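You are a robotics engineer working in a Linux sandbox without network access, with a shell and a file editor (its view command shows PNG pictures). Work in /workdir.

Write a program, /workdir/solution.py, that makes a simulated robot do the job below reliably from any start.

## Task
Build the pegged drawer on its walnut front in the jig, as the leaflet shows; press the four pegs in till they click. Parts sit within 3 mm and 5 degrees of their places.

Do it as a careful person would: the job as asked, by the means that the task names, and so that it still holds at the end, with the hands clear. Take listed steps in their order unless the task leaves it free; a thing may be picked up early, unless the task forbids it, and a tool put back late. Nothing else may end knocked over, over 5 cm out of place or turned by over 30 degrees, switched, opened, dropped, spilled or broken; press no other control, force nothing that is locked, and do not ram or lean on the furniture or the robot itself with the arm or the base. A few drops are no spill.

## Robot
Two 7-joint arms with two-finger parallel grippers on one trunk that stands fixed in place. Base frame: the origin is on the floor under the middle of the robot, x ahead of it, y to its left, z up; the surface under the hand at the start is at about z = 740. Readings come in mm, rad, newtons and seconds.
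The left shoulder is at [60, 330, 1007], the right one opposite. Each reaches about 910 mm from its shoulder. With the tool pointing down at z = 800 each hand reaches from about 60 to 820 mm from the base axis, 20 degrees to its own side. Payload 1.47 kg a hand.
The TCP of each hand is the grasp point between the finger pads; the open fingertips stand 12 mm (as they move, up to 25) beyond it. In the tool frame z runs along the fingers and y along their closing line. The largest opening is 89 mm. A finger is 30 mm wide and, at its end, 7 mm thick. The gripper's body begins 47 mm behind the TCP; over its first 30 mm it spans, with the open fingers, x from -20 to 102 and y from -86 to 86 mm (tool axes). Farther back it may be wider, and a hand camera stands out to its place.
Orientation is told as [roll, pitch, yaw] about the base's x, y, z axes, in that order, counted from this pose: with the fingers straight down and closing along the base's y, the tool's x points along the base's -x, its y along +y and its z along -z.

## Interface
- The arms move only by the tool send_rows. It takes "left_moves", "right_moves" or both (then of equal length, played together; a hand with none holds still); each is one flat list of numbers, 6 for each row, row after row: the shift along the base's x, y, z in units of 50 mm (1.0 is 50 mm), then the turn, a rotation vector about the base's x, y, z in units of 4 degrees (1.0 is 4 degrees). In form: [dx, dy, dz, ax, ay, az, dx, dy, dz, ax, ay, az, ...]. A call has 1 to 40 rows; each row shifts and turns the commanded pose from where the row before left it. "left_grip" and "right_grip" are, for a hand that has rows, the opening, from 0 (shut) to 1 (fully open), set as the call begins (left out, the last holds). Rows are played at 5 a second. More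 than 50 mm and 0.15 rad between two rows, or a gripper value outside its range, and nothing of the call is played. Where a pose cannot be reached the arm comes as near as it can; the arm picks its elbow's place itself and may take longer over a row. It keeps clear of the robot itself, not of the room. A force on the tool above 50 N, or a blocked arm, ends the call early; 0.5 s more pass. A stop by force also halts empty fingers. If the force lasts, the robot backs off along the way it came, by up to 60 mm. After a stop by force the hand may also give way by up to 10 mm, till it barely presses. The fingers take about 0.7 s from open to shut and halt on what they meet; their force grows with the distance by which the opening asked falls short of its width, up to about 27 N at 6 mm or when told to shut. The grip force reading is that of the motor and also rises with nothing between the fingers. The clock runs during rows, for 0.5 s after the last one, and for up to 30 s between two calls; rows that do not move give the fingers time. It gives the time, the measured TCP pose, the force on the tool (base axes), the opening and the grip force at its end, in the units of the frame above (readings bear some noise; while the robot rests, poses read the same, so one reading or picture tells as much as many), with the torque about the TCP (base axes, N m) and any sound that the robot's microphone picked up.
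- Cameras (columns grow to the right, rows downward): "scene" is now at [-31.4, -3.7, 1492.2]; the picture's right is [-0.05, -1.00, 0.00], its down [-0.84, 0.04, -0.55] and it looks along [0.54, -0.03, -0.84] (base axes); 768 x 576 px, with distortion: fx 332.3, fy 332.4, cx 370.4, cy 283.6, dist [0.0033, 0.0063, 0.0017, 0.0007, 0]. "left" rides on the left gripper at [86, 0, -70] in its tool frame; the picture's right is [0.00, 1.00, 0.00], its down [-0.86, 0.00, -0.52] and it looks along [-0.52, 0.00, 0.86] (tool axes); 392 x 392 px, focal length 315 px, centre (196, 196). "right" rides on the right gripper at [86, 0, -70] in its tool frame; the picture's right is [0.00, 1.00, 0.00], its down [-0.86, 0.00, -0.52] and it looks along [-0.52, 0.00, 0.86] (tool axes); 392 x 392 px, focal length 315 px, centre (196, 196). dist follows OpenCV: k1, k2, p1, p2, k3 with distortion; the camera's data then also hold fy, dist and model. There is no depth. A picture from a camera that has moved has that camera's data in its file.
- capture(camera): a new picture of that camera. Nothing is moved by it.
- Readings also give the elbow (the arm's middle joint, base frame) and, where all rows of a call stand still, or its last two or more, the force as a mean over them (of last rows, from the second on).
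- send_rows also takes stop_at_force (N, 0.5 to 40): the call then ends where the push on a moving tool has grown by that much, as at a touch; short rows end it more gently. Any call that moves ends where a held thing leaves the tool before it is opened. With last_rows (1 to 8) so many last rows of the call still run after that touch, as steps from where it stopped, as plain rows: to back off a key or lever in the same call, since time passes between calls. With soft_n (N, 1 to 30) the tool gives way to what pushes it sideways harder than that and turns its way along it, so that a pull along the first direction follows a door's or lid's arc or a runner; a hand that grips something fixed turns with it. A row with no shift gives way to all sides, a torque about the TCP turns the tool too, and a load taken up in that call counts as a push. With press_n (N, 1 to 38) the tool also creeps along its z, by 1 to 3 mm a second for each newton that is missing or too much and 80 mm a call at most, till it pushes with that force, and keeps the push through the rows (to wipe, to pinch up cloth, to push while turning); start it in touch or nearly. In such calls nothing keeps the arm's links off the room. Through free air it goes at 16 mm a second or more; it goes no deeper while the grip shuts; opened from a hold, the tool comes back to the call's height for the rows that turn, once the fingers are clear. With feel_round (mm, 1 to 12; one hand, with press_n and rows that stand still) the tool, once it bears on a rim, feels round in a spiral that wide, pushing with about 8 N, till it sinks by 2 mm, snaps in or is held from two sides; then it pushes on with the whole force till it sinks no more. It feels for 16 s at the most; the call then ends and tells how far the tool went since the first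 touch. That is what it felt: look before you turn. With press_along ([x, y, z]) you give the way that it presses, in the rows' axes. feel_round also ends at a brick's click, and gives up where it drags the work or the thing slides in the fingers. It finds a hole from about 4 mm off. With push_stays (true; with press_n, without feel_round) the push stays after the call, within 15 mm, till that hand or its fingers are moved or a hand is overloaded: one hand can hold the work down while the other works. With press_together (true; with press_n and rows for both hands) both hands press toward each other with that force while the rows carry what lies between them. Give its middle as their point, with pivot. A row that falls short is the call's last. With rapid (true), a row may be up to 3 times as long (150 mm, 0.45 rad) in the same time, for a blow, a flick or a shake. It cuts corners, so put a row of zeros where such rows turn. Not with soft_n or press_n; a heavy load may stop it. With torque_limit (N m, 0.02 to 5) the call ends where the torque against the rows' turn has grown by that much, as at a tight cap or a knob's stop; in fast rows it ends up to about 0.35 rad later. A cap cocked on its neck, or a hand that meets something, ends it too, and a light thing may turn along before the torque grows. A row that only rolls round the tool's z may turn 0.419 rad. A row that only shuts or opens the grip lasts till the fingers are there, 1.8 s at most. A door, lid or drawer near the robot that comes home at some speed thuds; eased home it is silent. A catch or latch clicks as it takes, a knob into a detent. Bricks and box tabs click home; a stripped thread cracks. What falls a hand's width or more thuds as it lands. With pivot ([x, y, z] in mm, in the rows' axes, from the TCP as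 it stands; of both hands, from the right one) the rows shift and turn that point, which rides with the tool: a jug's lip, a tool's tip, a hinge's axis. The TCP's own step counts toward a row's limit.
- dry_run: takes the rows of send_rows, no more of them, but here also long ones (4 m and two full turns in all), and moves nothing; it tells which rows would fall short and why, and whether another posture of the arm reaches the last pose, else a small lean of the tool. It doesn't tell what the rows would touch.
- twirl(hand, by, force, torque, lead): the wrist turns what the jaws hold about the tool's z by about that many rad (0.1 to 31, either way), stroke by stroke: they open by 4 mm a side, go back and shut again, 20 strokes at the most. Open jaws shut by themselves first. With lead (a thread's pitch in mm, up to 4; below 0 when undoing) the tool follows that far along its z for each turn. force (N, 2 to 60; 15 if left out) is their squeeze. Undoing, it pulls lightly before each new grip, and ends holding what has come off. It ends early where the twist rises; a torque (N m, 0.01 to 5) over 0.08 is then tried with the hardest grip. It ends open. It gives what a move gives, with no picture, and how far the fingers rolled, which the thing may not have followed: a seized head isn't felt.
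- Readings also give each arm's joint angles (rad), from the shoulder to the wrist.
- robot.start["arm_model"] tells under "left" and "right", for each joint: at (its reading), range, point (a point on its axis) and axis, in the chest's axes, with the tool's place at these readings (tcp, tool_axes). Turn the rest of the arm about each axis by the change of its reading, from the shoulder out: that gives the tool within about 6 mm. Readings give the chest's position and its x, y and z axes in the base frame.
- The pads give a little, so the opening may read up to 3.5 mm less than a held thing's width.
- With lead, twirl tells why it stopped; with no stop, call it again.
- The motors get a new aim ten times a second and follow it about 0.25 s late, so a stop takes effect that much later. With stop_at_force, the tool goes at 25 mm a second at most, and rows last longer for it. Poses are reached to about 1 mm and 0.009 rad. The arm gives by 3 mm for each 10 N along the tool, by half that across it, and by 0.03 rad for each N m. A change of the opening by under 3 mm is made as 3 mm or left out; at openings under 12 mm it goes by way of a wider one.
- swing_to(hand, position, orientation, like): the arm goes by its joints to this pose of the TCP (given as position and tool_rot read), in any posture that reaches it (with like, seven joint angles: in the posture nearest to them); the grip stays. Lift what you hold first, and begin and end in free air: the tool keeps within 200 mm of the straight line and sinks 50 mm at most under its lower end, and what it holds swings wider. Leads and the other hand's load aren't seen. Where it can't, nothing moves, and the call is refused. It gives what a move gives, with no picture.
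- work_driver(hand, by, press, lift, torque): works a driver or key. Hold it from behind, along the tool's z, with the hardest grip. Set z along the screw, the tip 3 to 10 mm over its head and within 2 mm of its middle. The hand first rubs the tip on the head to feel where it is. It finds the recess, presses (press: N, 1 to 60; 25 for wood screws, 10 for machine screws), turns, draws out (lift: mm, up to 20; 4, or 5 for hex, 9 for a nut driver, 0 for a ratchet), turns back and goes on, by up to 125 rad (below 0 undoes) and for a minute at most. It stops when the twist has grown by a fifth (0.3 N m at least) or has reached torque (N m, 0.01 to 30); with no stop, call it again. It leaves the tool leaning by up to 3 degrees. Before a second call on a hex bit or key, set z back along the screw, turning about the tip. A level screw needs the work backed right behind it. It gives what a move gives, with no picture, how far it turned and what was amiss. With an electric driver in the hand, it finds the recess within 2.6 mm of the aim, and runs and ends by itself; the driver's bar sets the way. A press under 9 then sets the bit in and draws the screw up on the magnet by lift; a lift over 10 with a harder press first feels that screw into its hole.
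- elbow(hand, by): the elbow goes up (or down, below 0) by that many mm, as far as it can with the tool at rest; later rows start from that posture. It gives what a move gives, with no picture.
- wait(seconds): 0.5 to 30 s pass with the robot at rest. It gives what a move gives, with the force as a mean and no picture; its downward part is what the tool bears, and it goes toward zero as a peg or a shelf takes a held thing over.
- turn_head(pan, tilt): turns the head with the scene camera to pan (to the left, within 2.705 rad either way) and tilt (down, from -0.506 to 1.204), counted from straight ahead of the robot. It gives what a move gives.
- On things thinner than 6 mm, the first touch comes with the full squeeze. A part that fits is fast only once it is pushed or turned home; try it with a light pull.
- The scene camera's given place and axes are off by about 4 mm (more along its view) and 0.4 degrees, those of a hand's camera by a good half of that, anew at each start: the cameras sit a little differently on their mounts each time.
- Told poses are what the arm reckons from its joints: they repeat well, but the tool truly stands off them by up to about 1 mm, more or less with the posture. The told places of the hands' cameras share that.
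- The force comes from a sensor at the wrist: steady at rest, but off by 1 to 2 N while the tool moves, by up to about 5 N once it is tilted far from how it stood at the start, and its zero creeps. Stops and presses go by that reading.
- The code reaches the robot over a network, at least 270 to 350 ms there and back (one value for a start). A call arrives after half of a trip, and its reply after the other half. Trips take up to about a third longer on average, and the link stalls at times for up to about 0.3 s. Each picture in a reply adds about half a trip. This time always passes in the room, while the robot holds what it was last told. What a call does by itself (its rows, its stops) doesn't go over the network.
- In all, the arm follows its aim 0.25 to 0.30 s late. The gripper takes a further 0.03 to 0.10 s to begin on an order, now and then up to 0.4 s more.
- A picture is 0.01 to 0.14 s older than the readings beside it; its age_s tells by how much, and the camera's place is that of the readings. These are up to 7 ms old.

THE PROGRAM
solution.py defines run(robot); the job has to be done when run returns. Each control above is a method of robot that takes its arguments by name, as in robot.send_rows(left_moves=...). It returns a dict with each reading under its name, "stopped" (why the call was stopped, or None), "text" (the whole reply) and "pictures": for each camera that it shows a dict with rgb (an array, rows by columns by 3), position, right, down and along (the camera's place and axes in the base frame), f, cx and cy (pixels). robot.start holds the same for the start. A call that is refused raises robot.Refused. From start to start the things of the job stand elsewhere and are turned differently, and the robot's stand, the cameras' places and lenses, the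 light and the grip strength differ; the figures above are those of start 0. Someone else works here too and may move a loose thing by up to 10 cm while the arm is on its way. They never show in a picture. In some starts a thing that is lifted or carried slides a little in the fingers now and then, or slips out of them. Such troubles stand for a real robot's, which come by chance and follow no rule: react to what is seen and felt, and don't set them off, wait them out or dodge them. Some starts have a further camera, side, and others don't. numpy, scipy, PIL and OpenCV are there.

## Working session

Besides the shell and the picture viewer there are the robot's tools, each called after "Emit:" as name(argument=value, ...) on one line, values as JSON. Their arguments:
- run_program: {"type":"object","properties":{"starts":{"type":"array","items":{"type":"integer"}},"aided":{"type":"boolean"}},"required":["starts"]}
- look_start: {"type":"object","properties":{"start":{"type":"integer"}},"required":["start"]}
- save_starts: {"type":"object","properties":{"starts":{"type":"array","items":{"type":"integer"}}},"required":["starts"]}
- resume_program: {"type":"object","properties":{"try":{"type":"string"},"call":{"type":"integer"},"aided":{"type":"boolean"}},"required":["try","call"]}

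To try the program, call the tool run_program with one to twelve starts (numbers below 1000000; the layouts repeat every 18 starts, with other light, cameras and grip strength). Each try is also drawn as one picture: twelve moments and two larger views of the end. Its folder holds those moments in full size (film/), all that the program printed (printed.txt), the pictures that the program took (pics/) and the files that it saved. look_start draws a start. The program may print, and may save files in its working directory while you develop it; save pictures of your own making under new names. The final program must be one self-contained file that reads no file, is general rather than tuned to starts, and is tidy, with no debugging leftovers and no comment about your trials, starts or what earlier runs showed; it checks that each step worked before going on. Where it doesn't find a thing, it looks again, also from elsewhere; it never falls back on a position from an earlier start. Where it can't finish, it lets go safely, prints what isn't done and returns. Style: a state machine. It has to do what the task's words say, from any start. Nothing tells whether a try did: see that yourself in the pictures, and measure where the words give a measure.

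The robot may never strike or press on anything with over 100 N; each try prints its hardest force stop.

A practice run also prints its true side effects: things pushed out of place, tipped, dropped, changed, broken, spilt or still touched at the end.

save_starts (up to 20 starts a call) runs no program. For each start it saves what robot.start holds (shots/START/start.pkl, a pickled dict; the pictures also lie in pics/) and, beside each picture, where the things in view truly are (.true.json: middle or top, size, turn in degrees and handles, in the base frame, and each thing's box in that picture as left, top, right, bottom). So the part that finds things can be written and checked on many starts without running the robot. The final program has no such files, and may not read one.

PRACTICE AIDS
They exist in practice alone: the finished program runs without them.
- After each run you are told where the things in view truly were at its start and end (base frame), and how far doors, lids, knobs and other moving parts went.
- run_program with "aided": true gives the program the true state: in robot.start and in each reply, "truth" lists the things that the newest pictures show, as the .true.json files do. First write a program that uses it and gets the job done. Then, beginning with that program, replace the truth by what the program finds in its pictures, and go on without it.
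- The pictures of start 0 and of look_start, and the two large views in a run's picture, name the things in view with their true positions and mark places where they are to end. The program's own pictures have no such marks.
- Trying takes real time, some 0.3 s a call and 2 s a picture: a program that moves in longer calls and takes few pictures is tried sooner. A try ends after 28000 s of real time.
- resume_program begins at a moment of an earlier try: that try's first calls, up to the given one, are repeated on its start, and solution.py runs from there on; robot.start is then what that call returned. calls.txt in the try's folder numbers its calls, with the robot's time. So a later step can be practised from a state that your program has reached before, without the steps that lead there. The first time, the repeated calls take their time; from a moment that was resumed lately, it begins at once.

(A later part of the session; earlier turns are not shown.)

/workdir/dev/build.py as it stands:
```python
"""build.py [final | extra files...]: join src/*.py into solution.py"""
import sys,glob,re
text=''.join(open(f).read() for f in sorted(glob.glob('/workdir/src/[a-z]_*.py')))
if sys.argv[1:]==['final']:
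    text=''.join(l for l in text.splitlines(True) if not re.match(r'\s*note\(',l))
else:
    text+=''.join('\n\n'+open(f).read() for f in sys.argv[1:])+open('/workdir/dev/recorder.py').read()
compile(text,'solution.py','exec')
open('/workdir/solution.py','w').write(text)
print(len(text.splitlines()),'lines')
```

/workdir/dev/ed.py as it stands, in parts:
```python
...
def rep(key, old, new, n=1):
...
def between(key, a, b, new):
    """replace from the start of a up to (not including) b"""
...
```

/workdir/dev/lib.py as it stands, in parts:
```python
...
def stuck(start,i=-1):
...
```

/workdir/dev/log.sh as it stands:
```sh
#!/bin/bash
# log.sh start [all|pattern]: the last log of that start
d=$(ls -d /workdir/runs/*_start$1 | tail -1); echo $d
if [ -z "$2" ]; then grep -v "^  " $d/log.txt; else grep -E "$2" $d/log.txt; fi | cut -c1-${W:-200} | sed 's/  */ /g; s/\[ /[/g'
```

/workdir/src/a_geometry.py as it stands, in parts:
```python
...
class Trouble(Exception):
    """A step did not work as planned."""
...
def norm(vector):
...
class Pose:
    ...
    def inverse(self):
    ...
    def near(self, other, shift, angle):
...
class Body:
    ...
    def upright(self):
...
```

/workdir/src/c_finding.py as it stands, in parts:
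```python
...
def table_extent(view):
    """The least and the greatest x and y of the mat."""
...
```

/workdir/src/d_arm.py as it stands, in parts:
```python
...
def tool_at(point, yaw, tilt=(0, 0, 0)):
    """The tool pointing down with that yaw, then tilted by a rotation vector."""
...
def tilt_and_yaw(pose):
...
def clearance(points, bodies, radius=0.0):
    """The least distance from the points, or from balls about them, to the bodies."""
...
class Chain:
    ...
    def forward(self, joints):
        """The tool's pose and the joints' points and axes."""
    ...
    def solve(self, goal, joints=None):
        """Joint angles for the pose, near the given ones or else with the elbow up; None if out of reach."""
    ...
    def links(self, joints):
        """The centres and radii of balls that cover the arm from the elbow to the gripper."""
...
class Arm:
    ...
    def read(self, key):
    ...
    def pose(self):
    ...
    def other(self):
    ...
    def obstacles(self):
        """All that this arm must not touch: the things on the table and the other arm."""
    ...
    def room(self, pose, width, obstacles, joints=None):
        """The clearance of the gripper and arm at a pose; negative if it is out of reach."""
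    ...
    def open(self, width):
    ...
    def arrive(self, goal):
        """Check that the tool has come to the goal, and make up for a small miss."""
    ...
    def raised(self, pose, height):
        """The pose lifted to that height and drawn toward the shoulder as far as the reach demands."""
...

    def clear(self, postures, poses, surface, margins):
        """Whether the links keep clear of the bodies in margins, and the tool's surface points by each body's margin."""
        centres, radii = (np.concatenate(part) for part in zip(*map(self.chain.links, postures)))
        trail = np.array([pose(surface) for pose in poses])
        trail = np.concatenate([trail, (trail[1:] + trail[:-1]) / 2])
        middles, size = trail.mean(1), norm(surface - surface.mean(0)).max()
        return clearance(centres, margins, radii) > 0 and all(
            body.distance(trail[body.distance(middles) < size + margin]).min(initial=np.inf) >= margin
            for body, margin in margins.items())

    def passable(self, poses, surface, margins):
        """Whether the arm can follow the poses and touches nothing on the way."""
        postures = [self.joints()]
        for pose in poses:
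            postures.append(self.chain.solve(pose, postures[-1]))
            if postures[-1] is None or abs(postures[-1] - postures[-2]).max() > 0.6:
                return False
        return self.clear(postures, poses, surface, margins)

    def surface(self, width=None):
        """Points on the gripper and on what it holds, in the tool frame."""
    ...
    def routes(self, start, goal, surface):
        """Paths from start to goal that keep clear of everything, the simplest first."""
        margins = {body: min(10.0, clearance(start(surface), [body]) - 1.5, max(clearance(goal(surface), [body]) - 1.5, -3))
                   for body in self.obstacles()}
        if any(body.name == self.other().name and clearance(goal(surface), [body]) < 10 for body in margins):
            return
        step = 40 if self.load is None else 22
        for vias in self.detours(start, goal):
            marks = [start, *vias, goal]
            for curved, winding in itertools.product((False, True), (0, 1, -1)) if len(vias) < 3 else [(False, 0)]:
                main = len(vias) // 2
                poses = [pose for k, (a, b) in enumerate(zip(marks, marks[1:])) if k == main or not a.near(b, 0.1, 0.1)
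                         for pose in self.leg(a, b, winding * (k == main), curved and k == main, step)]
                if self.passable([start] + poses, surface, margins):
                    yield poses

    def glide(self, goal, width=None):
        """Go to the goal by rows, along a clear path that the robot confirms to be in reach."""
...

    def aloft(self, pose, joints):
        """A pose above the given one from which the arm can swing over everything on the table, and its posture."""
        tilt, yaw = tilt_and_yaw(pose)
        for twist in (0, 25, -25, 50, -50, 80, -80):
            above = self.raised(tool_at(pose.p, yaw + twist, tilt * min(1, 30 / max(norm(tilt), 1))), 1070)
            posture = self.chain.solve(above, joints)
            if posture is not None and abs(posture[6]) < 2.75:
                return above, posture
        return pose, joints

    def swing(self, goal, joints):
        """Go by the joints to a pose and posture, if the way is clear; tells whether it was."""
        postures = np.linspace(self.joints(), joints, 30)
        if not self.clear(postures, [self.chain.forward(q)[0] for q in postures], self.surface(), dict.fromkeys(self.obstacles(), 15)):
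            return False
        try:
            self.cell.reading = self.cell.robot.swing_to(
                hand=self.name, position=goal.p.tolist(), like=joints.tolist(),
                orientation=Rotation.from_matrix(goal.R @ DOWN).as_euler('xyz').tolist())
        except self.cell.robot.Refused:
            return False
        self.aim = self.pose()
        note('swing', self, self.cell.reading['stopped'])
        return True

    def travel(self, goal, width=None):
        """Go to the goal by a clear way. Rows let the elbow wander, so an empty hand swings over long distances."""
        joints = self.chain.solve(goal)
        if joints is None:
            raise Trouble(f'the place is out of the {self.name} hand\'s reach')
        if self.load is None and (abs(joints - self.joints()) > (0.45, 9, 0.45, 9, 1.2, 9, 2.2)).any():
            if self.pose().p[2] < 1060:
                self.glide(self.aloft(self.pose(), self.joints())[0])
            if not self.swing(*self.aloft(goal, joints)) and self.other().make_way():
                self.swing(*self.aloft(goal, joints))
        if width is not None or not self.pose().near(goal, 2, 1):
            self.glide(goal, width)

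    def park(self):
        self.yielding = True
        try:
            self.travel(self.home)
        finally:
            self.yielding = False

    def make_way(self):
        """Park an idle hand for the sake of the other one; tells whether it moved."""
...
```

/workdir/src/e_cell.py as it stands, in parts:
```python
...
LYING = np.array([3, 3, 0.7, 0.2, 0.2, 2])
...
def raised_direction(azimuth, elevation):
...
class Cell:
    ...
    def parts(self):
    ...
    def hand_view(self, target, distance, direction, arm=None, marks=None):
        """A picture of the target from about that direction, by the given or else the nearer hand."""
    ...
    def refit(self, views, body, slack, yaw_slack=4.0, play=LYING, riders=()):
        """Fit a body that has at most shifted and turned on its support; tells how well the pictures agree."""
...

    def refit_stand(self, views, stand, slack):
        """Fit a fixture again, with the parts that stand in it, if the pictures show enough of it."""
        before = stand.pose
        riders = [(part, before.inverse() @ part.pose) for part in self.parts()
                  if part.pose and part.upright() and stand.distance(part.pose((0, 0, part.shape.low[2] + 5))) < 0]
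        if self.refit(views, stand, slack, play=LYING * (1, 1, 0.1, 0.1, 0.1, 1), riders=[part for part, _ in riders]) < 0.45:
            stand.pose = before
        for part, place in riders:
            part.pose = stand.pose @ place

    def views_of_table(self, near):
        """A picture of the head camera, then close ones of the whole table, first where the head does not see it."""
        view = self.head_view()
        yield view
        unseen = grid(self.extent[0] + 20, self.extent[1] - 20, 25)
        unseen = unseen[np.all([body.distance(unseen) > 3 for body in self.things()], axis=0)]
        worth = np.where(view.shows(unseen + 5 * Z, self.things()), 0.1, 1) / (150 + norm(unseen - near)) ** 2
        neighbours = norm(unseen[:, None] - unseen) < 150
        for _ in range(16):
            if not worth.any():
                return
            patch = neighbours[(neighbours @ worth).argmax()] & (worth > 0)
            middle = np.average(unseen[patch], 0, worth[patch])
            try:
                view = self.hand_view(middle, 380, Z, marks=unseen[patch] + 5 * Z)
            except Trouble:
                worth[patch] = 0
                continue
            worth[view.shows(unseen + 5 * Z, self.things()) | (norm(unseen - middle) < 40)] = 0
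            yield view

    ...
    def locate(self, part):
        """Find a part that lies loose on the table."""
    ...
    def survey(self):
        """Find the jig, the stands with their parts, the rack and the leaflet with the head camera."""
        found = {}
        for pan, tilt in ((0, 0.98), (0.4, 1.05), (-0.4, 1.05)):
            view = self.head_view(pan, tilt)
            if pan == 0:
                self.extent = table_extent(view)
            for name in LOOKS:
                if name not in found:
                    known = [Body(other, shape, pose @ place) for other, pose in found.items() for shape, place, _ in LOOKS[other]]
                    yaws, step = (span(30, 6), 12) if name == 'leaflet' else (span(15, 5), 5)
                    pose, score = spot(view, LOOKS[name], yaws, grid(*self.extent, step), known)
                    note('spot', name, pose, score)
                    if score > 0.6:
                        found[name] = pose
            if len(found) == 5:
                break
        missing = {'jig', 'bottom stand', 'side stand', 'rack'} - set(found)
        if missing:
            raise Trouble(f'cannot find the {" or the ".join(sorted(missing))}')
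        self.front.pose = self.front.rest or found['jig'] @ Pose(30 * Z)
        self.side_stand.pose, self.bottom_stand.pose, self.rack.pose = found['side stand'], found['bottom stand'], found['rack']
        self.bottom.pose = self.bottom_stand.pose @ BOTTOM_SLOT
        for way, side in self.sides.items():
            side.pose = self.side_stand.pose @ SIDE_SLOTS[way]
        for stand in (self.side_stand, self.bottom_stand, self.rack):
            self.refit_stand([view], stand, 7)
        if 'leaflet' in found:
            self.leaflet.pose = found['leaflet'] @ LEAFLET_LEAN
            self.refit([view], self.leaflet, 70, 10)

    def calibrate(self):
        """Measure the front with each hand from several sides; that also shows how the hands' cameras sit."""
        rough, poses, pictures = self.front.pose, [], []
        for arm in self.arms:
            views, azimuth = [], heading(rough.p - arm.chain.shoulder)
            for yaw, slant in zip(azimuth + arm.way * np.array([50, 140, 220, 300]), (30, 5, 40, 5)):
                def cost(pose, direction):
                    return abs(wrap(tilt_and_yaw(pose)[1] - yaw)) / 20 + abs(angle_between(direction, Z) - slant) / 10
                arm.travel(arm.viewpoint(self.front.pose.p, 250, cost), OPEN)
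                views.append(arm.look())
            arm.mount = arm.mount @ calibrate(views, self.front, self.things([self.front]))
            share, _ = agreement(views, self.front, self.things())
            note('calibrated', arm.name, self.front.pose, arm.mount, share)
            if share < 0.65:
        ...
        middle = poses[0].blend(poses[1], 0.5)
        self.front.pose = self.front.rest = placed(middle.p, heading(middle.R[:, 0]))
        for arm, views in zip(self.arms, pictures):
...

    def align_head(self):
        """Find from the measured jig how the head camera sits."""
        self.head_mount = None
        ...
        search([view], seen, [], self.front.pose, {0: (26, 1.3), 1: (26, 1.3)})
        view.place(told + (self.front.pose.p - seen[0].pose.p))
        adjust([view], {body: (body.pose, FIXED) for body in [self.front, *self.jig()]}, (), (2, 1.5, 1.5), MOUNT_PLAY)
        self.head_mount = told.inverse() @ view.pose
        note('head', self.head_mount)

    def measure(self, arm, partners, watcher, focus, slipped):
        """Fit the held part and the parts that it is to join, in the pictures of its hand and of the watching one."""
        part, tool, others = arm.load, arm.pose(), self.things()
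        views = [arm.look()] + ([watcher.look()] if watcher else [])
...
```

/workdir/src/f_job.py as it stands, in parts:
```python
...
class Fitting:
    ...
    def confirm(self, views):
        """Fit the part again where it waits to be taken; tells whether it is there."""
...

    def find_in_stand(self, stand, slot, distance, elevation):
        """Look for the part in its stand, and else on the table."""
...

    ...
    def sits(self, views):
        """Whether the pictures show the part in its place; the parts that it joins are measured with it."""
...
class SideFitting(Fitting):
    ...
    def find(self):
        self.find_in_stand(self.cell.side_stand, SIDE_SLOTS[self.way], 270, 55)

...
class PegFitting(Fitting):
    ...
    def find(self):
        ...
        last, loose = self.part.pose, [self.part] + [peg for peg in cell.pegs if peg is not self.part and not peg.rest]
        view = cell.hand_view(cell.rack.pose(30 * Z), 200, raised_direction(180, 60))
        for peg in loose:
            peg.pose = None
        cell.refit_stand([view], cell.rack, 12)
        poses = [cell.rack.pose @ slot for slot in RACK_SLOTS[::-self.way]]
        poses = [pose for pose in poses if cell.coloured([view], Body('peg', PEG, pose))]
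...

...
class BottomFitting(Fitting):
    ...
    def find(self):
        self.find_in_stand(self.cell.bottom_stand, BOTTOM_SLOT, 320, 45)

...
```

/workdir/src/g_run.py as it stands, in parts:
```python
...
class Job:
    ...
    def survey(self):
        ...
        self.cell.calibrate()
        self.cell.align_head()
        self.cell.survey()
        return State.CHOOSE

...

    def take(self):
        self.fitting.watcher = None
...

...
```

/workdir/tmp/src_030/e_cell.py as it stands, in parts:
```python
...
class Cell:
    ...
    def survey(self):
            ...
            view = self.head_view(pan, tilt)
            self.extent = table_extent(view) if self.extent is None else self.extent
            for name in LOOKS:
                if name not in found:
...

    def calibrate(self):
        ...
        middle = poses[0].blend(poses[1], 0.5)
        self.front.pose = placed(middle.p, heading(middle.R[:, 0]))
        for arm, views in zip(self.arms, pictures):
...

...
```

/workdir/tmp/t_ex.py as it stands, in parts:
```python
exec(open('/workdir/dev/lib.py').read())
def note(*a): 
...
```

View /workdir/tmp/m.png

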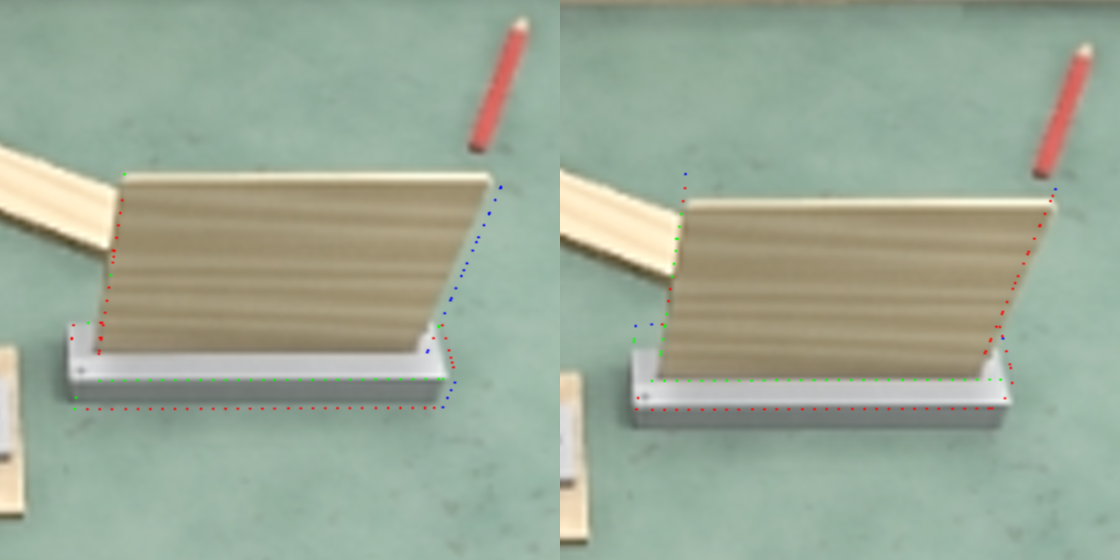

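```bash
cd /workdir && python3 - <<'E'
import sys; sys.path.insert(0,'/workdir/dev')
from ed import *
rep('g','''        self.cell.align_head()
        self.cell.survey()
''','''        self.cell.align_head()
        self.cell.view_stand(self.cell.bottom_stand)
''')
rep('e','''        for stand in (self.side_stand, self.bottom_stand, self.rack):
            self.refit_stand([view], stand, 7)
''','')
rep('e','''            if pan == 0:
                self.extent = table_extent(view)
''','''            self.extent = table_extent(view) if self.extent is None else self.extent
''')
rep('e',"self.front.rest or found['jig']","found['jig']")
rep('e',"self.front.pose = self.front.rest = placed","self.front.pose = placed")
rep('e','''"""Find from the measured jig how the head camera sits."""''','''"""Find from the measured jig how the head camera sits, and correct what was found with it."""''')
rep('e','''        view.place(told + (self.front.pose.p - seen[0].pose.p))
''','''        error = self.front.pose.p - seen[0].pose.p
        view.place(told + error)
''')
rep('e','''        note('head', self.head_mount)
''','''        note('head', self.head_mount)
        self.extent = table_extent(view)
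        for body in (self.side_stand, self.bottom_stand, self.rack, self.leaflet, *self.parts()):
            body.pose = body.pose and body.pose + error
''')
between('e','    def refit_stand(','    def views_of_table','''    def view_stand(self, stand):
        """A close picture of a fixture, which is fitted again with the parts that stand in it."""
        height, distance, elevation = {self.side_stand: (112, 270, 55), self.bottom_stand: (115, 320, 45), self.rack: (30, 200, 60)}[stand]
        view = self.hand_view(stand.pose(height * Z), distance, raised_direction(180, elevation))
        before = stand.pose
        riders = [(part, before.inverse() @ part.pose) for part in self.parts()
                  if part.pose and part.upright() and stand.distance(part.pose((0, 0, part.shape.low[2] + 5))) < 0]
        if self.refit([view], stand, 18, play=LYING * (1, 1, 0.1, 0.1, 0.1, 1), riders=[part for part, _ in riders]) < 0.45:
            stand.pose = before
        for part, place in riders:
            part.pose = stand.pose @ place
        return view

''')
between('f','    def find_in_stand(','    def take(self)','''    def find_in_stand(self, stand, slot):
        """Look for the part in its stand, and else on the table."""
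        last, self.part.pose = self.part.pose, stand.pose @ slot
        if not (last and last.near(self.part.pose, 40, 180) and self.confirm([self.cell.view_stand(stand)])):
            self.part.pose = last
            self.cell.locate(self.part)

''')
rep('f','SIDE_SLOTS[self.way], 270, 55)','SIDE_SLOTS[self.way])')
rep('f','BOTTOM_SLOT, 320, 45)','BOTTOM_SLOT)')
rep('f','''        view = cell.hand_view(cell.rack.pose(30 * Z), 200, raised_direction(180, 60))
        for peg in loose:
            peg.pose = None
        cell.refit_stand([view], cell.rack, 12)
''','''        for peg in loose:
            peg.pose = None
        view = cell.view_stand(cell.rack)
''')
E
W=230 dev/log.sh 11 "." | tail -42
```

```text
coloured peg 1.00 27
 send l t=456.6 p=[328.7 333.8 825.2] tilt=[-0.3 -0.2] yaw=60.0 F=[-0.2, -0.1, -0.7] w=25.7 q=[-0. -0.4 0. 2.9 0. 0.7 -2.1] 
 send l t=458.9 p=[329.1 333.6 794.8] tilt=[-0.3 -0.1] yaw=60.0 F=[0.1, -0.1, -0.6] w=25.7 q=[-0. -0.3 0. 3. 0. 0.5 -2.1] 
 send l t=461.5 p=[329. 333.6 794.9] tilt=[-0.3 -0.1] yaw=60.0 F=[0.2, -0.2, -0.5] w=12.9 q=[-0. -0.3 0. 3. 0. 0.5 -2.1] 
 send l t=464.0 p=[328.6 334.3 835.4] tilt=[-0.3 -0.2] yaw=60.0 F=[0.0, -0.1, -0.9] w=13.3 q=[-0. -0.5 0. 2.9 0. 0.7 -2.1] 
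 send l t=475.0 p=[413.8 107.9 1003.4] tilt=[0.5 -0.1] yaw=-149.9 F=[0.2, -0.2, -0.9] w=12.9 q=[-0.6 -0.4 1. 2.1 0.4 1.3 0.8] 
 pic 57 left t=475
 pic 58 right t=475
measure peg [413.52 108.91 953.21 0.97 -0.72 0.11] 0.71 124 in hand moved [-0.32 0.59 0.71 0.42 -0.58 0. ]
 send l t=479.4 p=[415.4 107.5 986.3] tilt=[-0. -0.2] yaw=-150.0 F=[0.2, -0.1, -0.6] w=12.9 q=[-0.6 -0.4 1. 2.2 0.4 1.2 0.8] 
 pic 59 left t=479
 pic 60 right t=479
measure peg [415.44 108.59 935.55 0.73 -1.48 -0. ] 0.78 123 in hand moved [0.26 0.56 -0.56 0.32 -0.7 -0. ]
 send l t=482.6 p=[416.2 107.8 985.2] tilt=[-0.6 1. ] yaw=-150.0 F=[0.0, -0.4, -0.5] w=12.9 q=[-0.6 -0.4 1. 2.2 0.4 1.2 0.8] 
 send l t=483.8 p=[416.3 107.6 979.3] tilt=[-0.6 0.9] yaw=-150.0 F=[0.4, -0.1, -0.3] w=12.9 q=[-0.6 -0.4 1.1 2.2 0.4 1.2 0.8] 
 pic 61 left t=484
 pic 62 right t=484
measure peg [414.62 107.68 927.64 0.03 -0.5 -0. ] 0.80 109 in hand moved [-0.76 -0.45 -0.9 -0.07 -0.11 -0. ]
enter peg [-0.38 0.23 -4.36] [0.4, -0.1, -0.3]
 send l t=487.0 p=[416.3 107.1 972.2] tilt=[-0.6 1. ] yaw=-150.0 F=[-0.5, 0.1, -0.1] w=12.9 q=[-0.6 -0.3 1.1 2.2 0.3 1.2 0.8] stopped in row 3 (left hand): the force on the tool changed by as much as was asked; the c 
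 send l t=488.5 p=[416.4 107.1 972.2] tilt=[-0.6 1. ] yaw=-150.0 F=[-0.1, -0.3, -0.3] w=25.7 q=[-0.6 -0.3 1.1 2.2 0.3 1.2 0.8] 
 send l t=490.4 p=[417.3 108. 1003.5] tilt=[-0.6 1. ] yaw=-150.0 F=[0.0, -0.2, -0.9] w=25.7 q=[-0.6 -0.4 1. 2.1 0.3 1.3 0.8] 
makes way right
makes way left
stuck left [417.3 108. 1070. 173.56 46.5 -1.82]
TROUBLE the left hand has no clear way
makes way right
makes way left
stuck left [417.3 108. 1070. 173.56 46.5 -1.82]
TROUBLE the left hand has no clear way
makes way right
makes way left
stuck left [417.3 108. 1070. 173.56 46.5 -1.82]
TROUBLE the left hand has no clear way
makes way right
makes way left
stuck left [417.3 108. 1070. 173.56 46.5 -1.82]
TROUBLE the left hand has no clear way
makes way right
stuck right [332.8 106.1 1070. -0.06 150. -0.11]
makes way left
stuck left [417.3 108. 1070. 173.56 46.5 -1.82]
```

```bash
cd /workdir && python3 - <<'E'
import sys; sys.path.insert(0,'/workdir/dev')
from ed import *
between('d','    def clear(self','    def passable','''    def clear(self, postures, poses, surface, margins):
        """Whether the tool's surface points and the links keep the two margins that each body has."""
        centres, radii = (np.concatenate(part) for part in zip(*map(self.chain.links, postures)))
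        trail = np.array([pose(surface) for pose in poses])
        trail = np.concatenate([trail, (trail[1:] + trail[:-1]) / 2])
        middles, size = trail.mean(1), norm(surface - surface.mean(0)).max()
        return all(clearance(centres, [body], radii) >= link_margin
                   and body.distance(trail[body.distance(middles) < size + margin]).min(initial=np.inf) >= margin
                   for body, (margin, link_margin) in margins.items())

''')
rep('d','''        margins = {body: min(10.0, clearance(start(surface), [body]) - 1.5, max(clearance(goal(surface), [body]) - 1.5, -3))
                   for body in self.obstacles()}
''','''        centres, radii = self.chain.links(self.joints())
        margins = {body: (min(10, clearance(start(surface), [body]) - 1.5, max(clearance(goal(surface), [body]) - 1.5, -3)),
                          min(0, clearance(centres, [body], radii) - 10)) for body in self.obstacles()}
''')
rep('d','dict.fromkeys(self.obstacles(), 15)','dict.fromkeys(self.obstacles(), (15, 0))')
between('d','    def aloft(self','    def swing(self','''    def aloft(self, pose, joints):
        """A pose above the given one from which the arm can swing over everything on the table, and its posture."""
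        (tilt, yaw), obstacles = tilt_and_yaw(pose), self.obstacles()
        for aside, twist in itertools.product((0, 70, 140), (0, 25, -25, 50, -50, 80, -80)):
            above = self.raised(tool_at(pose.p + aside * self.way * Y, yaw + twist, tilt * min(1, 30 / max(norm(tilt), 1))), 1070)
            posture = self.chain.solve(above, joints)
            if posture is not None and abs(posture[6]) < 2.75 and self.room(above, self.read('width'), obstacles, joints) > 16:
                return above, posture
        return pose, joints

''')
between('d','    def travel(self','    def park(self','''    def travel(self, goal, width=None):
        """Go to the goal by a clear way. Rows let the elbow sag, so an empty hand swings over long distances."""
        joints = self.chain.solve(goal)
        if joints is None:
            raise Trouble(f'the place is out of the {self.name} hand\\'s reach')
        far = (abs(joints - self.joints()) > (0.45, 9, 0.45, 9, 1.2, 9, 2.2)).any() and not self.pose().near(goal, 100, 45)
        if far and self.load is None:
            if self.pose().p[2] < 1060:
                self.glide(self.aloft(self.pose(), self.joints())[0])
            if not self.swing(*self.aloft(goal, joints)) and self.other().make_way():
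                self.swing(*self.aloft(goal, joints))
        if width is not None or not self.pose().near(goal, 2, 1):
            self.glide(goal, width)
        sag = self.chain.forward(joints)[1][3, 2] - self.chain.forward(self.joints())[1][3, 2]
        if sag > 15 and abs(self.joints()[2] - joints[2]) > 0.45:
            self.cell.reading = self.cell.robot.elbow(hand=self.name, by=float(sag))
            note('swing', self, 'elbow %.0f' % sag)
            self.arrive(goal)

''')
E
cat > tmp/t_st.py <<'E'
exec(open('/workdir/dev/lib.py').read())
for i in (0,4):
    c,a,g=stuck('/workdir/runs/030_start11',i)
    up,q=a.aloft(a.pose(),a.joints()); print(a.name,a.pose().p,up.p,q)
    r=next(a.routes(a.aim,up,a.surface()),None); print(r and len(r))
    j=a.chain.solve(a.pose()); print(j,a.joints(),a.chain.forward(j)[1][3],a.chain.forward(a.joints())[1][3],a.read('elbow'))
E
python3 tmp/t_st.py
```

```text
left [ 417.3  108.  1003.5] [ 417.3  108.  1070. ] [-0.66 -0.41  0.99  1.93  0.35  1.46  0.77]
3
[ 0.55 -0.18 -0.    2.12  0.02  1.21  1.06] [-0.61 -0.37  1.02  2.11  0.34  1.26  0.79] [  60.05  330.08 1304.55] [  20.09  248.08 1290.21] [20.0, 248.1, 1289.9]
right [ 332.8  106.1 1011.2] [ 332.8  -33.9 1070. ] [ 0.71 -0.52  0.27  2.35 -0.35  1.01 -2.03]
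6
[ 1.27 -0.03  0.    2.13 -0.92  1.01 -1.36] [ 0.94 -0.03  0.33  2.13 -0.91  1.   -1.37] [  72.31 -289.42 1301.54] [  69.85 -287.56 1301.37] [69.9, -288.1, 1301.1]
```

```bash
cd /workdir && sed -i 's/if sag > 15 and abs/if sag > 6 and abs/' src/d_arm.py && python3 dev/build.py
```

```text
2049 lines
```

Emit:
run_program(starts=[0,1,2,4,5,6,7,8,9,11,13,14])

```text
start 0: the program ran to its end; ended at 818 s after 407 calls; force stops 0; side effects: none; picture: runs/032_start0/film.png
truly, at the start (base frame, mm): left maple side middle [515.0, 265.0, 832.0], turned -90.0 degrees; right maple side middle [515.0, 195.0, 831.0], turned -90.0 degrees; housed maple back middle [328.0, -257.0, 748.0], turned -65.0 degrees; sliding plywood bottom middle [528.0, -360.0, 835.0], turned -90.0 degrees; button peg middle [381.0, 371.0, 745.0], turned 164.0 degrees; button peg middle [380.0, 248.0, 763.0], turned -90.0 degrees; button peg middle [380.0, 212.0, 763.0], turned -90.0 degrees; button peg middle [380.0, 176.0, 763.0], turned -90.0 degrees; grooved drawer front middle [480.0, -50.0, 761.0], turned -90.0 degrees
truly, at the end (base frame, mm): left maple side middle [485.0, 58.0, 847.0], turned -90.0 degrees; right maple side middle [485.0, -157.0, 846.0], turned -90.0 degrees; housed maple back middle [477.0, -50.0, 925.0], turned -90.0 degrees; sliding plywood bottom middle [509.0, -49.0, 852.0], turned -90.0 degrees; button peg middle [493.0, 58.0, 923.0], turned 105.0 degrees; button peg middle [465.0, 58.0, 923.0], turned -89.0 degrees; button peg middle [493.0, -157.0, 923.0], turned 0.0 degrees; button peg middle [465.0, -157.0, 923.0], turned -90.0 degrees
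The drawer is built.
cpu 125 s, 102 pictures, 232 moves

start 1: the program ran to its end; ended at 822 s after 396 calls; force stops 0; side effects: none; picture: runs/032_start1/film.png
truly, at the start (base frame, mm): left maple side middle [615.0, 215.0, 832.0], turned -90.0 degrees; right maple side middle [615.0, 145.0, 831.0], turned -90.0 degrees; housed maple back middle [559.0, -501.0, 748.0], turned -94.0 degrees; sliding plywood bottom middle [628.0, -410.0, 835.0], turned -90.0 degrees; button peg middle [480.0, 234.0, 763.0], turned -90.0 degrees; button peg middle [480.0, 198.0, 763.0], turned -90.0 degrees; button peg middle [480.0, 162.0, 763.0], turned -90.0 degrees; button peg middle [480.0, 126.0, 763.0], turned -90.0 degrees; grooved drawer front middle [580.0, -100.0, 761.0], turned -90.0 degrees; leaflet middle [799.0, 179.0, 873.0], turned -80.0 degrees
truly, at the end (base frame, mm): left maple side middle [585.0, 8.0, 847.0], turned -90.0 degrees; right maple side middle [584.0, -207.0, 846.0], turned -90.0 degrees; housed maple back middle [577.0, -99.0, 925.0], turned -90.0 degrees; sliding plywood bottom middle [609.0, -99.0, 852.0], turned -90.0 degrees; button peg middle [566.0, 8.0, 923.0], turned -90.0 degrees; button peg middle [594.0, 8.0, 923.0], turned -90.0 degrees; button peg middle [593.0, -207.0, 923.0], turned -90.0 degrees; button peg middle [565.0, -207.0, 923.0], turned -90.0 degrees
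The drawer is built.
cpu 154 s, 100 pictures, 224 moves

start 2: the program ran to its end; ended at 798 s after 401 calls; force stops 0; side effects: none; picture: runs/032_start2/film.png
truly, at the start (base frame, mm): left maple side middle [615.0, 265.0, 832.0], turned -90.0 degrees; right maple side middle [615.0, 195.0, 831.0], turned -90.0 degrees; housed maple back middle [508.0, -489.0, 748.0], turned -114.0 degrees; sliding plywood bottom middle [628.0, -360.0, 835.0], turned -90.0 degrees; button peg middle [532.0, 347.0, 745.0], turned 59.0 degrees; button peg middle [480.0, 248.0, 763.0], turned -90.0 degrees; button peg middle [480.0, 212.0, 763.0], turned -90.0 degrees; button peg middle [480.0, 176.0, 763.0], turned -90.0 degrees; grooved drawer front middle [580.0, -50.0, 761.0], turned -90.0 degrees; leaflet middle [798.0, 211.0, 873.0], turned -95.0 degrees
truly, at the end (base frame, mm): left maple side middle [585.0, 58.0, 847.0], turned -90.0 degrees; right maple side middle [585.0, -157.0, 846.0], turned -90.0 degrees; housed maple back middle [577.0, -50.0, 925.0], turned -90.0 degrees; sliding plywood bottom middle [609.0, -49.0, 852.0], turned -90.0 degrees; button peg middle [593.0, 58.0, 923.0], turned 76.0 degrees; button peg middle [565.0, 58.0, 923.0], turned -89.0 degrees; button peg middle [593.0, -157.0, 923.0], turned -30.0 degrees; button peg middle [565.0, -157.0, 923.0], turned -60.0 degrees
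The drawer is built.
cpu 126 s, 102 pictures, 226 moves

start 4: the program ran to its end; ended at 825 s after 407 calls; force stops 0; side effects: none; picture: runs/032_start4/film.png
truly, at the start (base frame, mm): left maple side middle [565.0, 415.0, 832.0], turned -90.0 degrees; right maple side middle [565.0, 345.0, 831.0], turned -90.0 degrees; housed maple back middle [729.0, -96.0, 748.0], turned 61.0 degrees; sliding plywood bottom middle [578.0, -210.0, 835.0], turned -90.0 degrees; button peg middle [430.0, 434.0, 763.0], turned -90.0 degrees; button peg middle [430.0, 398.0, 763.0], turned -90.0 degrees; button peg middle [430.0, 362.0, 763.0], turned -90.0 degrees; button peg middle [372.0, 299.0, 745.0], turned 134.0 degrees; grooved drawer front middle [530.0, 100.0, 761.0], turned -90.0 degrees
truly, at the end (base frame, mm): left maple side middle [535.0, 207.0, 847.0], turned -90.0 degrees; right maple side middle [534.0, -8.0, 846.0], turned -90.0 degrees; housed maple back middle [527.0, 100.0, 924.0], turned -90.0 degrees; sliding plywood bottom middle [559.0, 100.0, 852.0], turned -90.0 degrees; button peg middle [515.0, 207.0, 923.0], turned -61.0 degrees; button peg middle [543.0, -8.0, 923.0], turned -91.0 degrees; button peg middle [515.0, -8.0, 923.0], turned -91.0 degrees; button peg middle [543.0, 207.0, 923.0], turned 73.0 degrees
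The drawer is built.
cpu 126 s, 102 pictures, 230 moves

start 5: the program ran to its end; ended at 357 s after 150 calls; force stops 0; side effects: none; picture: runs/032_start5/film.png
truly, at the start (base frame, mm): left maple side middle [515.0, 215.0, 832.0], turned -90.0 degrees; right maple side middle [515.0, 145.0, 831.0], turned -90.0 degrees; housed maple back middle [439.0, -514.0, 748.0], turned 81.0 degrees; sliding plywood bottom middle [528.0, -410.0, 835.0], turned -90.0 degrees; button peg middle [380.0, 234.0, 763.0], turned -90.0 degrees; button peg middle [380.0, 198.0, 763.0], turned -90.0 degrees; button peg middle [380.0, 162.0, 763.0], turned -90.0 degrees; button peg middle [380.0, 126.0, 763.0], turned -90.0 degrees; grooved drawer front middle [480.0, -100.0, 761.0], turned -90.0 degrees; leaflet middle [797.0, -51.0, 873.0], turned -98.0 degrees
truly, at the end (base frame, mm): left maple side middle [515.0, 215.0, 832.0], turned -90.0 degrees; right maple side middle [513.0, 100.0, 825.0], turned -90.0 degrees; housed maple back middle [429.0, -512.0, 748.0], turned 80.0 degrees; sliding plywood bottom middle [534.0, -410.0, 835.0], turned -90.0 degrees; button peg middle [380.0, 234.0, 763.0], turned -90.0 degrees; button peg middle [380.0, 198.0, 763.0], turned -90.0 degrees; button peg middle [380.0, 162.0, 763.0], turned -90.0 degrees; button peg middle [380.0, 126.0, 763.0], turned -90.0 degrees
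seat: the right side slipped out of the fingers
take: the fingers missed the right side
take: the fingers missed the right side
take: the fingers missed the right side
Not done: right side, left side, back, peg, peg, peg, peg, bottom.
cpu 89 s, 24 pictures, 83 moves

start 6: the program ran to its end; ended at 764 s after 363 calls; force stops 0; side effects: none; picture: runs/032_start6/film.png
truly, at the start (base frame, mm): left maple side middle [465.0, 365.0, 832.0], turned -90.0 degrees; right maple side middle [465.0, 295.0, 831.0], turned -90.0 degrees; housed maple back middle [299.0, -75.0, 748.0], turned 103.0 degrees; sliding plywood bottom middle [478.0, -260.0, 835.0], turned -90.0 degrees; button peg middle [343.0, 425.0, 745.0], turned -139.0 degrees; button peg middle [330.0, 348.0, 763.0], turned -90.0 degrees; button peg middle [330.0, 312.0, 763.0], turned -90.0 degrees; button peg middle [330.0, 276.0, 763.0], turned -90.0 degrees; grooved drawer front middle [430.0, 50.0, 761.0], turned -90.0 degrees; leaflet middle [622.0, 156.0, 873.0], turned -88.0 degrees
truly, at the end (base frame, mm): left maple side middle [436.0, 157.0, 847.0], turned -90.0 degrees; right maple side middle [434.0, -58.0, 846.0], turned -90.0 degrees; housed maple back middle [427.0, 50.0, 924.0], turned -90.0 degrees; sliding plywood bottom middle [478.0, -260.0, 835.0], turned -90.0 degrees; button peg middle [343.0, 425.0, 745.0], turned -139.0 degrees; button peg middle [416.0, 157.0, 923.0], turned -90.0 degrees; button peg middle [426.0, -48.0, 938.0], turned 19.0 degrees; button peg middle [415.0, -58.0, 923.0], turned -119.0 degrees
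press: the peg does not click home
press: the peg does not click home
press: the peg does not click home
press: the peg does not click home
Not done: peg, peg, bottom.
cpu 121 s, 74 pictures, 226 moves

start 7: the program ran to its end; ended at 836 s after 417 calls; force stops 0; side effects: none; picture: runs/032_start7/film.png
truly, at the start (base frame, mm): left maple side middle [465.0, 315.0, 832.0], turned -90.0 degrees; right maple side middle [465.0, 245.0, 831.0], turned -90.0 degrees; housed maple back middle [356.0, -374.0, 748.0], turned 97.0 degrees; sliding plywood bottom middle [478.0, -310.0, 835.0], turned -90.0 degrees; button peg middle [330.0, 334.0, 763.0], turned -90.0 degrees; button peg middle [330.0, 298.0, 763.0], turned -90.0 degrees; button peg middle [330.0, 262.0, 763.0], turned -90.0 degrees; button peg middle [258.0, 121.0, 745.0], turned -55.0 degrees; leaflet middle [707.0, 80.0, 873.0], turned -92.0 degrees; grooved drawer front middle [430.0, 0.0, 761.0], turned -90.0 degrees
truly, at the end (base frame, mm): left maple side middle [435.0, 107.0, 847.0], turned -90.0 degrees; right maple side middle [435.0, -108.0, 846.0], turned -90.0 degrees; housed maple back middle [427.0, 0.0, 925.0], turned -90.0 degrees; sliding plywood bottom middle [459.0, 0.0, 852.0], turned -90.0 degrees; button peg middle [415.0, 107.0, 923.0], turned -89.0 degrees; button peg middle [443.0, -108.0, 923.0], turned -90.0 degrees; button peg middle [415.0, -108.0, 923.0], turned -89.0 degrees; button peg middle [443.0, 108.0, 923.0], turned 73.0 degrees
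The drawer is built.
cpu 137 s, 102 pictures, 236 moves

start 8: the program ran to its end; ended at 928 s after 456 calls; force stops 0; side effects: none; picture: runs/032_start8/film.png
truly, at the start (base frame, mm): left maple side middle [515.0, 315.0, 832.0], turned -90.0 degrees; right maple side middle [515.0, 245.0, 831.0], turned -90.0 degrees; housed maple back middle [317.0, -81.0, 748.0], turned -76.0 degrees; sliding plywood bottom middle [528.0, -310.0, 835.0], turned -90.0 degrees; button peg middle [380.0, 334.0, 763.0], turned -90.0 degrees; button peg middle [380.0, 298.0, 763.0], turned -90.0 degrees; button peg middle [380.0, 262.0, 763.0], turned -90.0 degrees; button peg middle [451.0, 196.0, 745.0], turned 77.0 degrees; grooved drawer front middle [480.0, 0.0, 761.0], turned -90.0 degrees; leaflet middle [716.0, 72.0, 873.0], turned -105.0 degrees
truly, at the end (base frame, mm): left maple side middle [485.0, 108.0, 847.0], turned -90.0 degrees; right maple side middle [484.0, -107.0, 846.0], turned -90.0 degrees; housed maple back middle [477.0, 0.0, 925.0], turned -90.0 degrees; sliding plywood bottom middle [508.0, 1.0, 852.0], turned -90.0 degrees; button peg middle [465.0, 108.0, 923.0], turned -90.0 degrees; button peg middle [492.0, -107.0, 923.0], turned -73.0 degrees; button peg middle [464.0, -107.0, 923.0], turned -89.0 degrees; button peg middle [493.0, 108.0, 923.0], turned 75.0 degrees
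The drawer is built.
cpu 145 s, 105 pictures, 261 moves

start 9: the program ran to its end; ended at 908 s after 429 calls; force stops 0; side effects: none; picture: runs/032_start9/film.png
truly, at the start (base frame, mm): left maple side middle [515.0, 315.0, 832.0], turned -90.0 degrees; right maple side middle [515.0, 245.0, 831.0], turned -90.0 degrees; housed maple back middle [410.0, -435.0, 748.0], turned 56.0 degrees; sliding plywood bottom middle [528.0, -310.0, 835.0], turned -90.0 degrees; button peg middle [380.0, 334.0, 763.0], turned -90.0 degrees; button peg middle [380.0, 298.0, 763.0], turned -90.0 degrees; button peg middle [380.0, 262.0, 763.0], turned -90.0 degrees; button peg middle [366.0, 55.0, 745.0], turned 124.0 degrees; grooved drawer front middle [480.0, 0.0, 761.0], turned -90.0 degrees; leaflet middle [686.0, 120.0, 873.0], turned -89.0 degrees
truly, at the end (base frame, mm): left maple side middle [485.0, 107.0, 847.0], turned -90.0 degrees; right maple side middle [485.0, -108.0, 846.0], turned -90.0 degrees; housed maple back middle [477.0, -1.0, 924.0], turned -90.0 degrees; sliding plywood bottom middle [528.0, -310.0, 835.0], turned -90.0 degrees; button peg middle [465.0, 107.0, 923.0], turned -90.0 degrees; button peg middle [493.0, -108.0, 923.0], turned -101.0 degrees; button peg middle [465.0, -108.0, 923.0], turned -90.0 degrees; button peg middle [290.0, 32.0, 745.0], turned 125.0 degrees
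seat: cannot see how the peg sits in the fingers
take: the left hand has no clear way
take: the left hand has no clear way
take: the left hand has no clear way
take: the left hand has no clear way
Not done: peg, bottom.
cpu 147 s, 90 pictures, 245 moves

start 11: the program ran to its end; ended at 795 s after 389 calls; force stops 0; side effects: none; picture: runs/032_start11/film.png
truly, at the start (base frame, mm): left maple side middle [465.0, 315.0, 832.0], turned -90.0 degrees; right maple side middle [465.0, 245.0, 831.0], turned -90.0 degrees; housed maple back middle [335.0, -284.0, 748.0], turned 27.0 degrees; sliding plywood bottom middle [478.0, -310.0, 835.0], turned -90.0 degrees; button peg middle [330.0, 334.0, 763.0], turned -90.0 degrees; button peg middle [330.0, 298.0, 763.0], turned -90.0 degrees; button peg middle [330.0, 262.0, 763.0], turned -90.0 degrees; button peg middle [326.0, 195.0, 745.0], turned 92.0 degrees; grooved drawer front middle [430.0, 0.0, 761.0], turned -90.0 degrees; leaflet middle [690.0, 44.0, 873.0], turned -100.0 degrees
truly, at the end (base frame, mm): left maple side middle [435.0, 107.0, 847.0], turned -90.0 degrees; right maple side middle [435.0, -108.0, 846.0], turned -90.0 degrees; housed maple back middle [427.0, 0.0, 924.0], turned -90.0 degrees; sliding plywood bottom middle [478.0, -310.0, 835.0], turned -90.0 degrees; button peg middle [415.0, 107.0, 923.0], turned -90.0 degrees; button peg middle [443.0, -108.0, 923.0], turned -101.0 degrees; button peg middle [415.0, -108.0, 923.0], turned -90.0 degrees; button peg middle [326.0, 195.0, 745.0], turned 92.0 degrees
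shift: the peg is not where it was
shift: the peg is not where it was
shift: the peg is not where it was
shift: the peg is not where it was
Not done: peg, bottom.
cpu 133 s, 90 pictures, 215 moves

start 13: the program ran to its end; ended at 680 s after 368 calls; force stops 0; side effects: none; picture: runs/032_start13/film.png
truly, at the start (base frame, mm): left maple side middle [465.0, 365.0, 832.0], turned -90.0 degrees; right maple side middle [465.0, 295.0, 831.0], turned -90.0 degrees; housed maple back middle [293.0, -71.0, 748.0], turned -70.0 degrees; sliding plywood bottom middle [478.0, -260.0, 835.0], turned -90.0 degrees; button peg middle [330.0, 384.0, 763.0], turned -90.0 degrees; button peg middle [330.0, 348.0, 763.0], turned -90.0 degrees; button peg middle [330.0, 312.0, 763.0], turned -90.0 degrees; button peg middle [330.0, 240.0, 745.0], turned 72.0 degrees; grooved drawer front middle [430.0, 50.0, 761.0], turned -90.0 degrees; leaflet middle [725.0, 169.0, 873.0], turned -89.0 degrees
truly, at the end (base frame, mm): left maple side middle [435.0, 157.0, 847.0], turned -90.0 degrees; right maple side middle [435.0, -58.0, 846.0], turned -90.0 degrees; housed maple back middle [292.0, -49.0, 748.0], turned -71.0 degrees; sliding plywood bottom middle [478.0, -260.0, 835.0], turned -90.0 degrees; button peg middle [330.0, 384.0, 763.0], turned -90.0 degrees; button peg middle [330.0, 348.0, 763.0], turned -90.0 degrees; button peg middle [330.0, 312.0, 763.0], turned -90.0 degrees; button peg middle [330.0, 240.0, 745.0], turned 72.0 degrees
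seat: cannot see how the back sits in the fingers
seat: the back does not go onto the second side
seat: the back does not go onto the second side
seat: the back does not go in
Not done: back, peg, peg, peg, peg, bottom.
cpu 134 s, 148 pictures, 179 moves

start 14: the program ran to its end; ended at 765 s after 368 calls; force stops 0; side effects: none; picture: runs/032_start14/film.png
truly, at the start (base frame, mm): left maple side middle [615.0, 115.0, 832.0], turned -90.0 degrees; right maple side middle [615.0, 45.0, 831.0], turned -90.0 degrees; housed maple back middle [484.0, -586.0, 748.0], turned -27.0 degrees; sliding plywood bottom middle [628.0, -510.0, 835.0], turned -90.0 degrees; button peg middle [470.0, 172.0, 745.0], turned 90.0 degrees; button peg middle [480.0, 98.0, 763.0], turned -90.0 degrees; button peg middle [480.0, 62.0, 763.0], turned -90.0 degrees; button peg middle [480.0, 26.0, 763.0], turned -90.0 degrees; grooved drawer front middle [580.0, -200.0, 761.0], turned -90.0 degrees
truly, at the end (base frame, mm): left maple side middle [585.0, -93.0, 847.0], turned -90.0 degrees; right maple side middle [584.0, -308.0, 846.0], turned -90.0 degrees; housed maple back middle [577.0, -200.0, 924.0], turned -90.0 degrees; sliding plywood bottom middle [628.0, -510.0, 835.0], turned -90.0 degrees; button peg middle [470.0, 172.0, 745.0], turned 90.0 degrees; button peg middle [566.0, -92.0, 923.0], turned -90.0 degrees; button peg middle [592.0, -308.0, 923.0], turned -90.0 degrees; button peg middle [565.0, -308.0, 923.0], turned -90.0 degrees
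seat: cannot see how the peg sits in the fingers
shift: neither hand can take the peg as it lies
shift: neither hand can take the peg as it lies
shift: neither hand can take the peg as it lies
shift: neither hand can take the peg as it lies
Not done: peg, bottom.
cpu 135 s, 86 pictures, 205 moves
```

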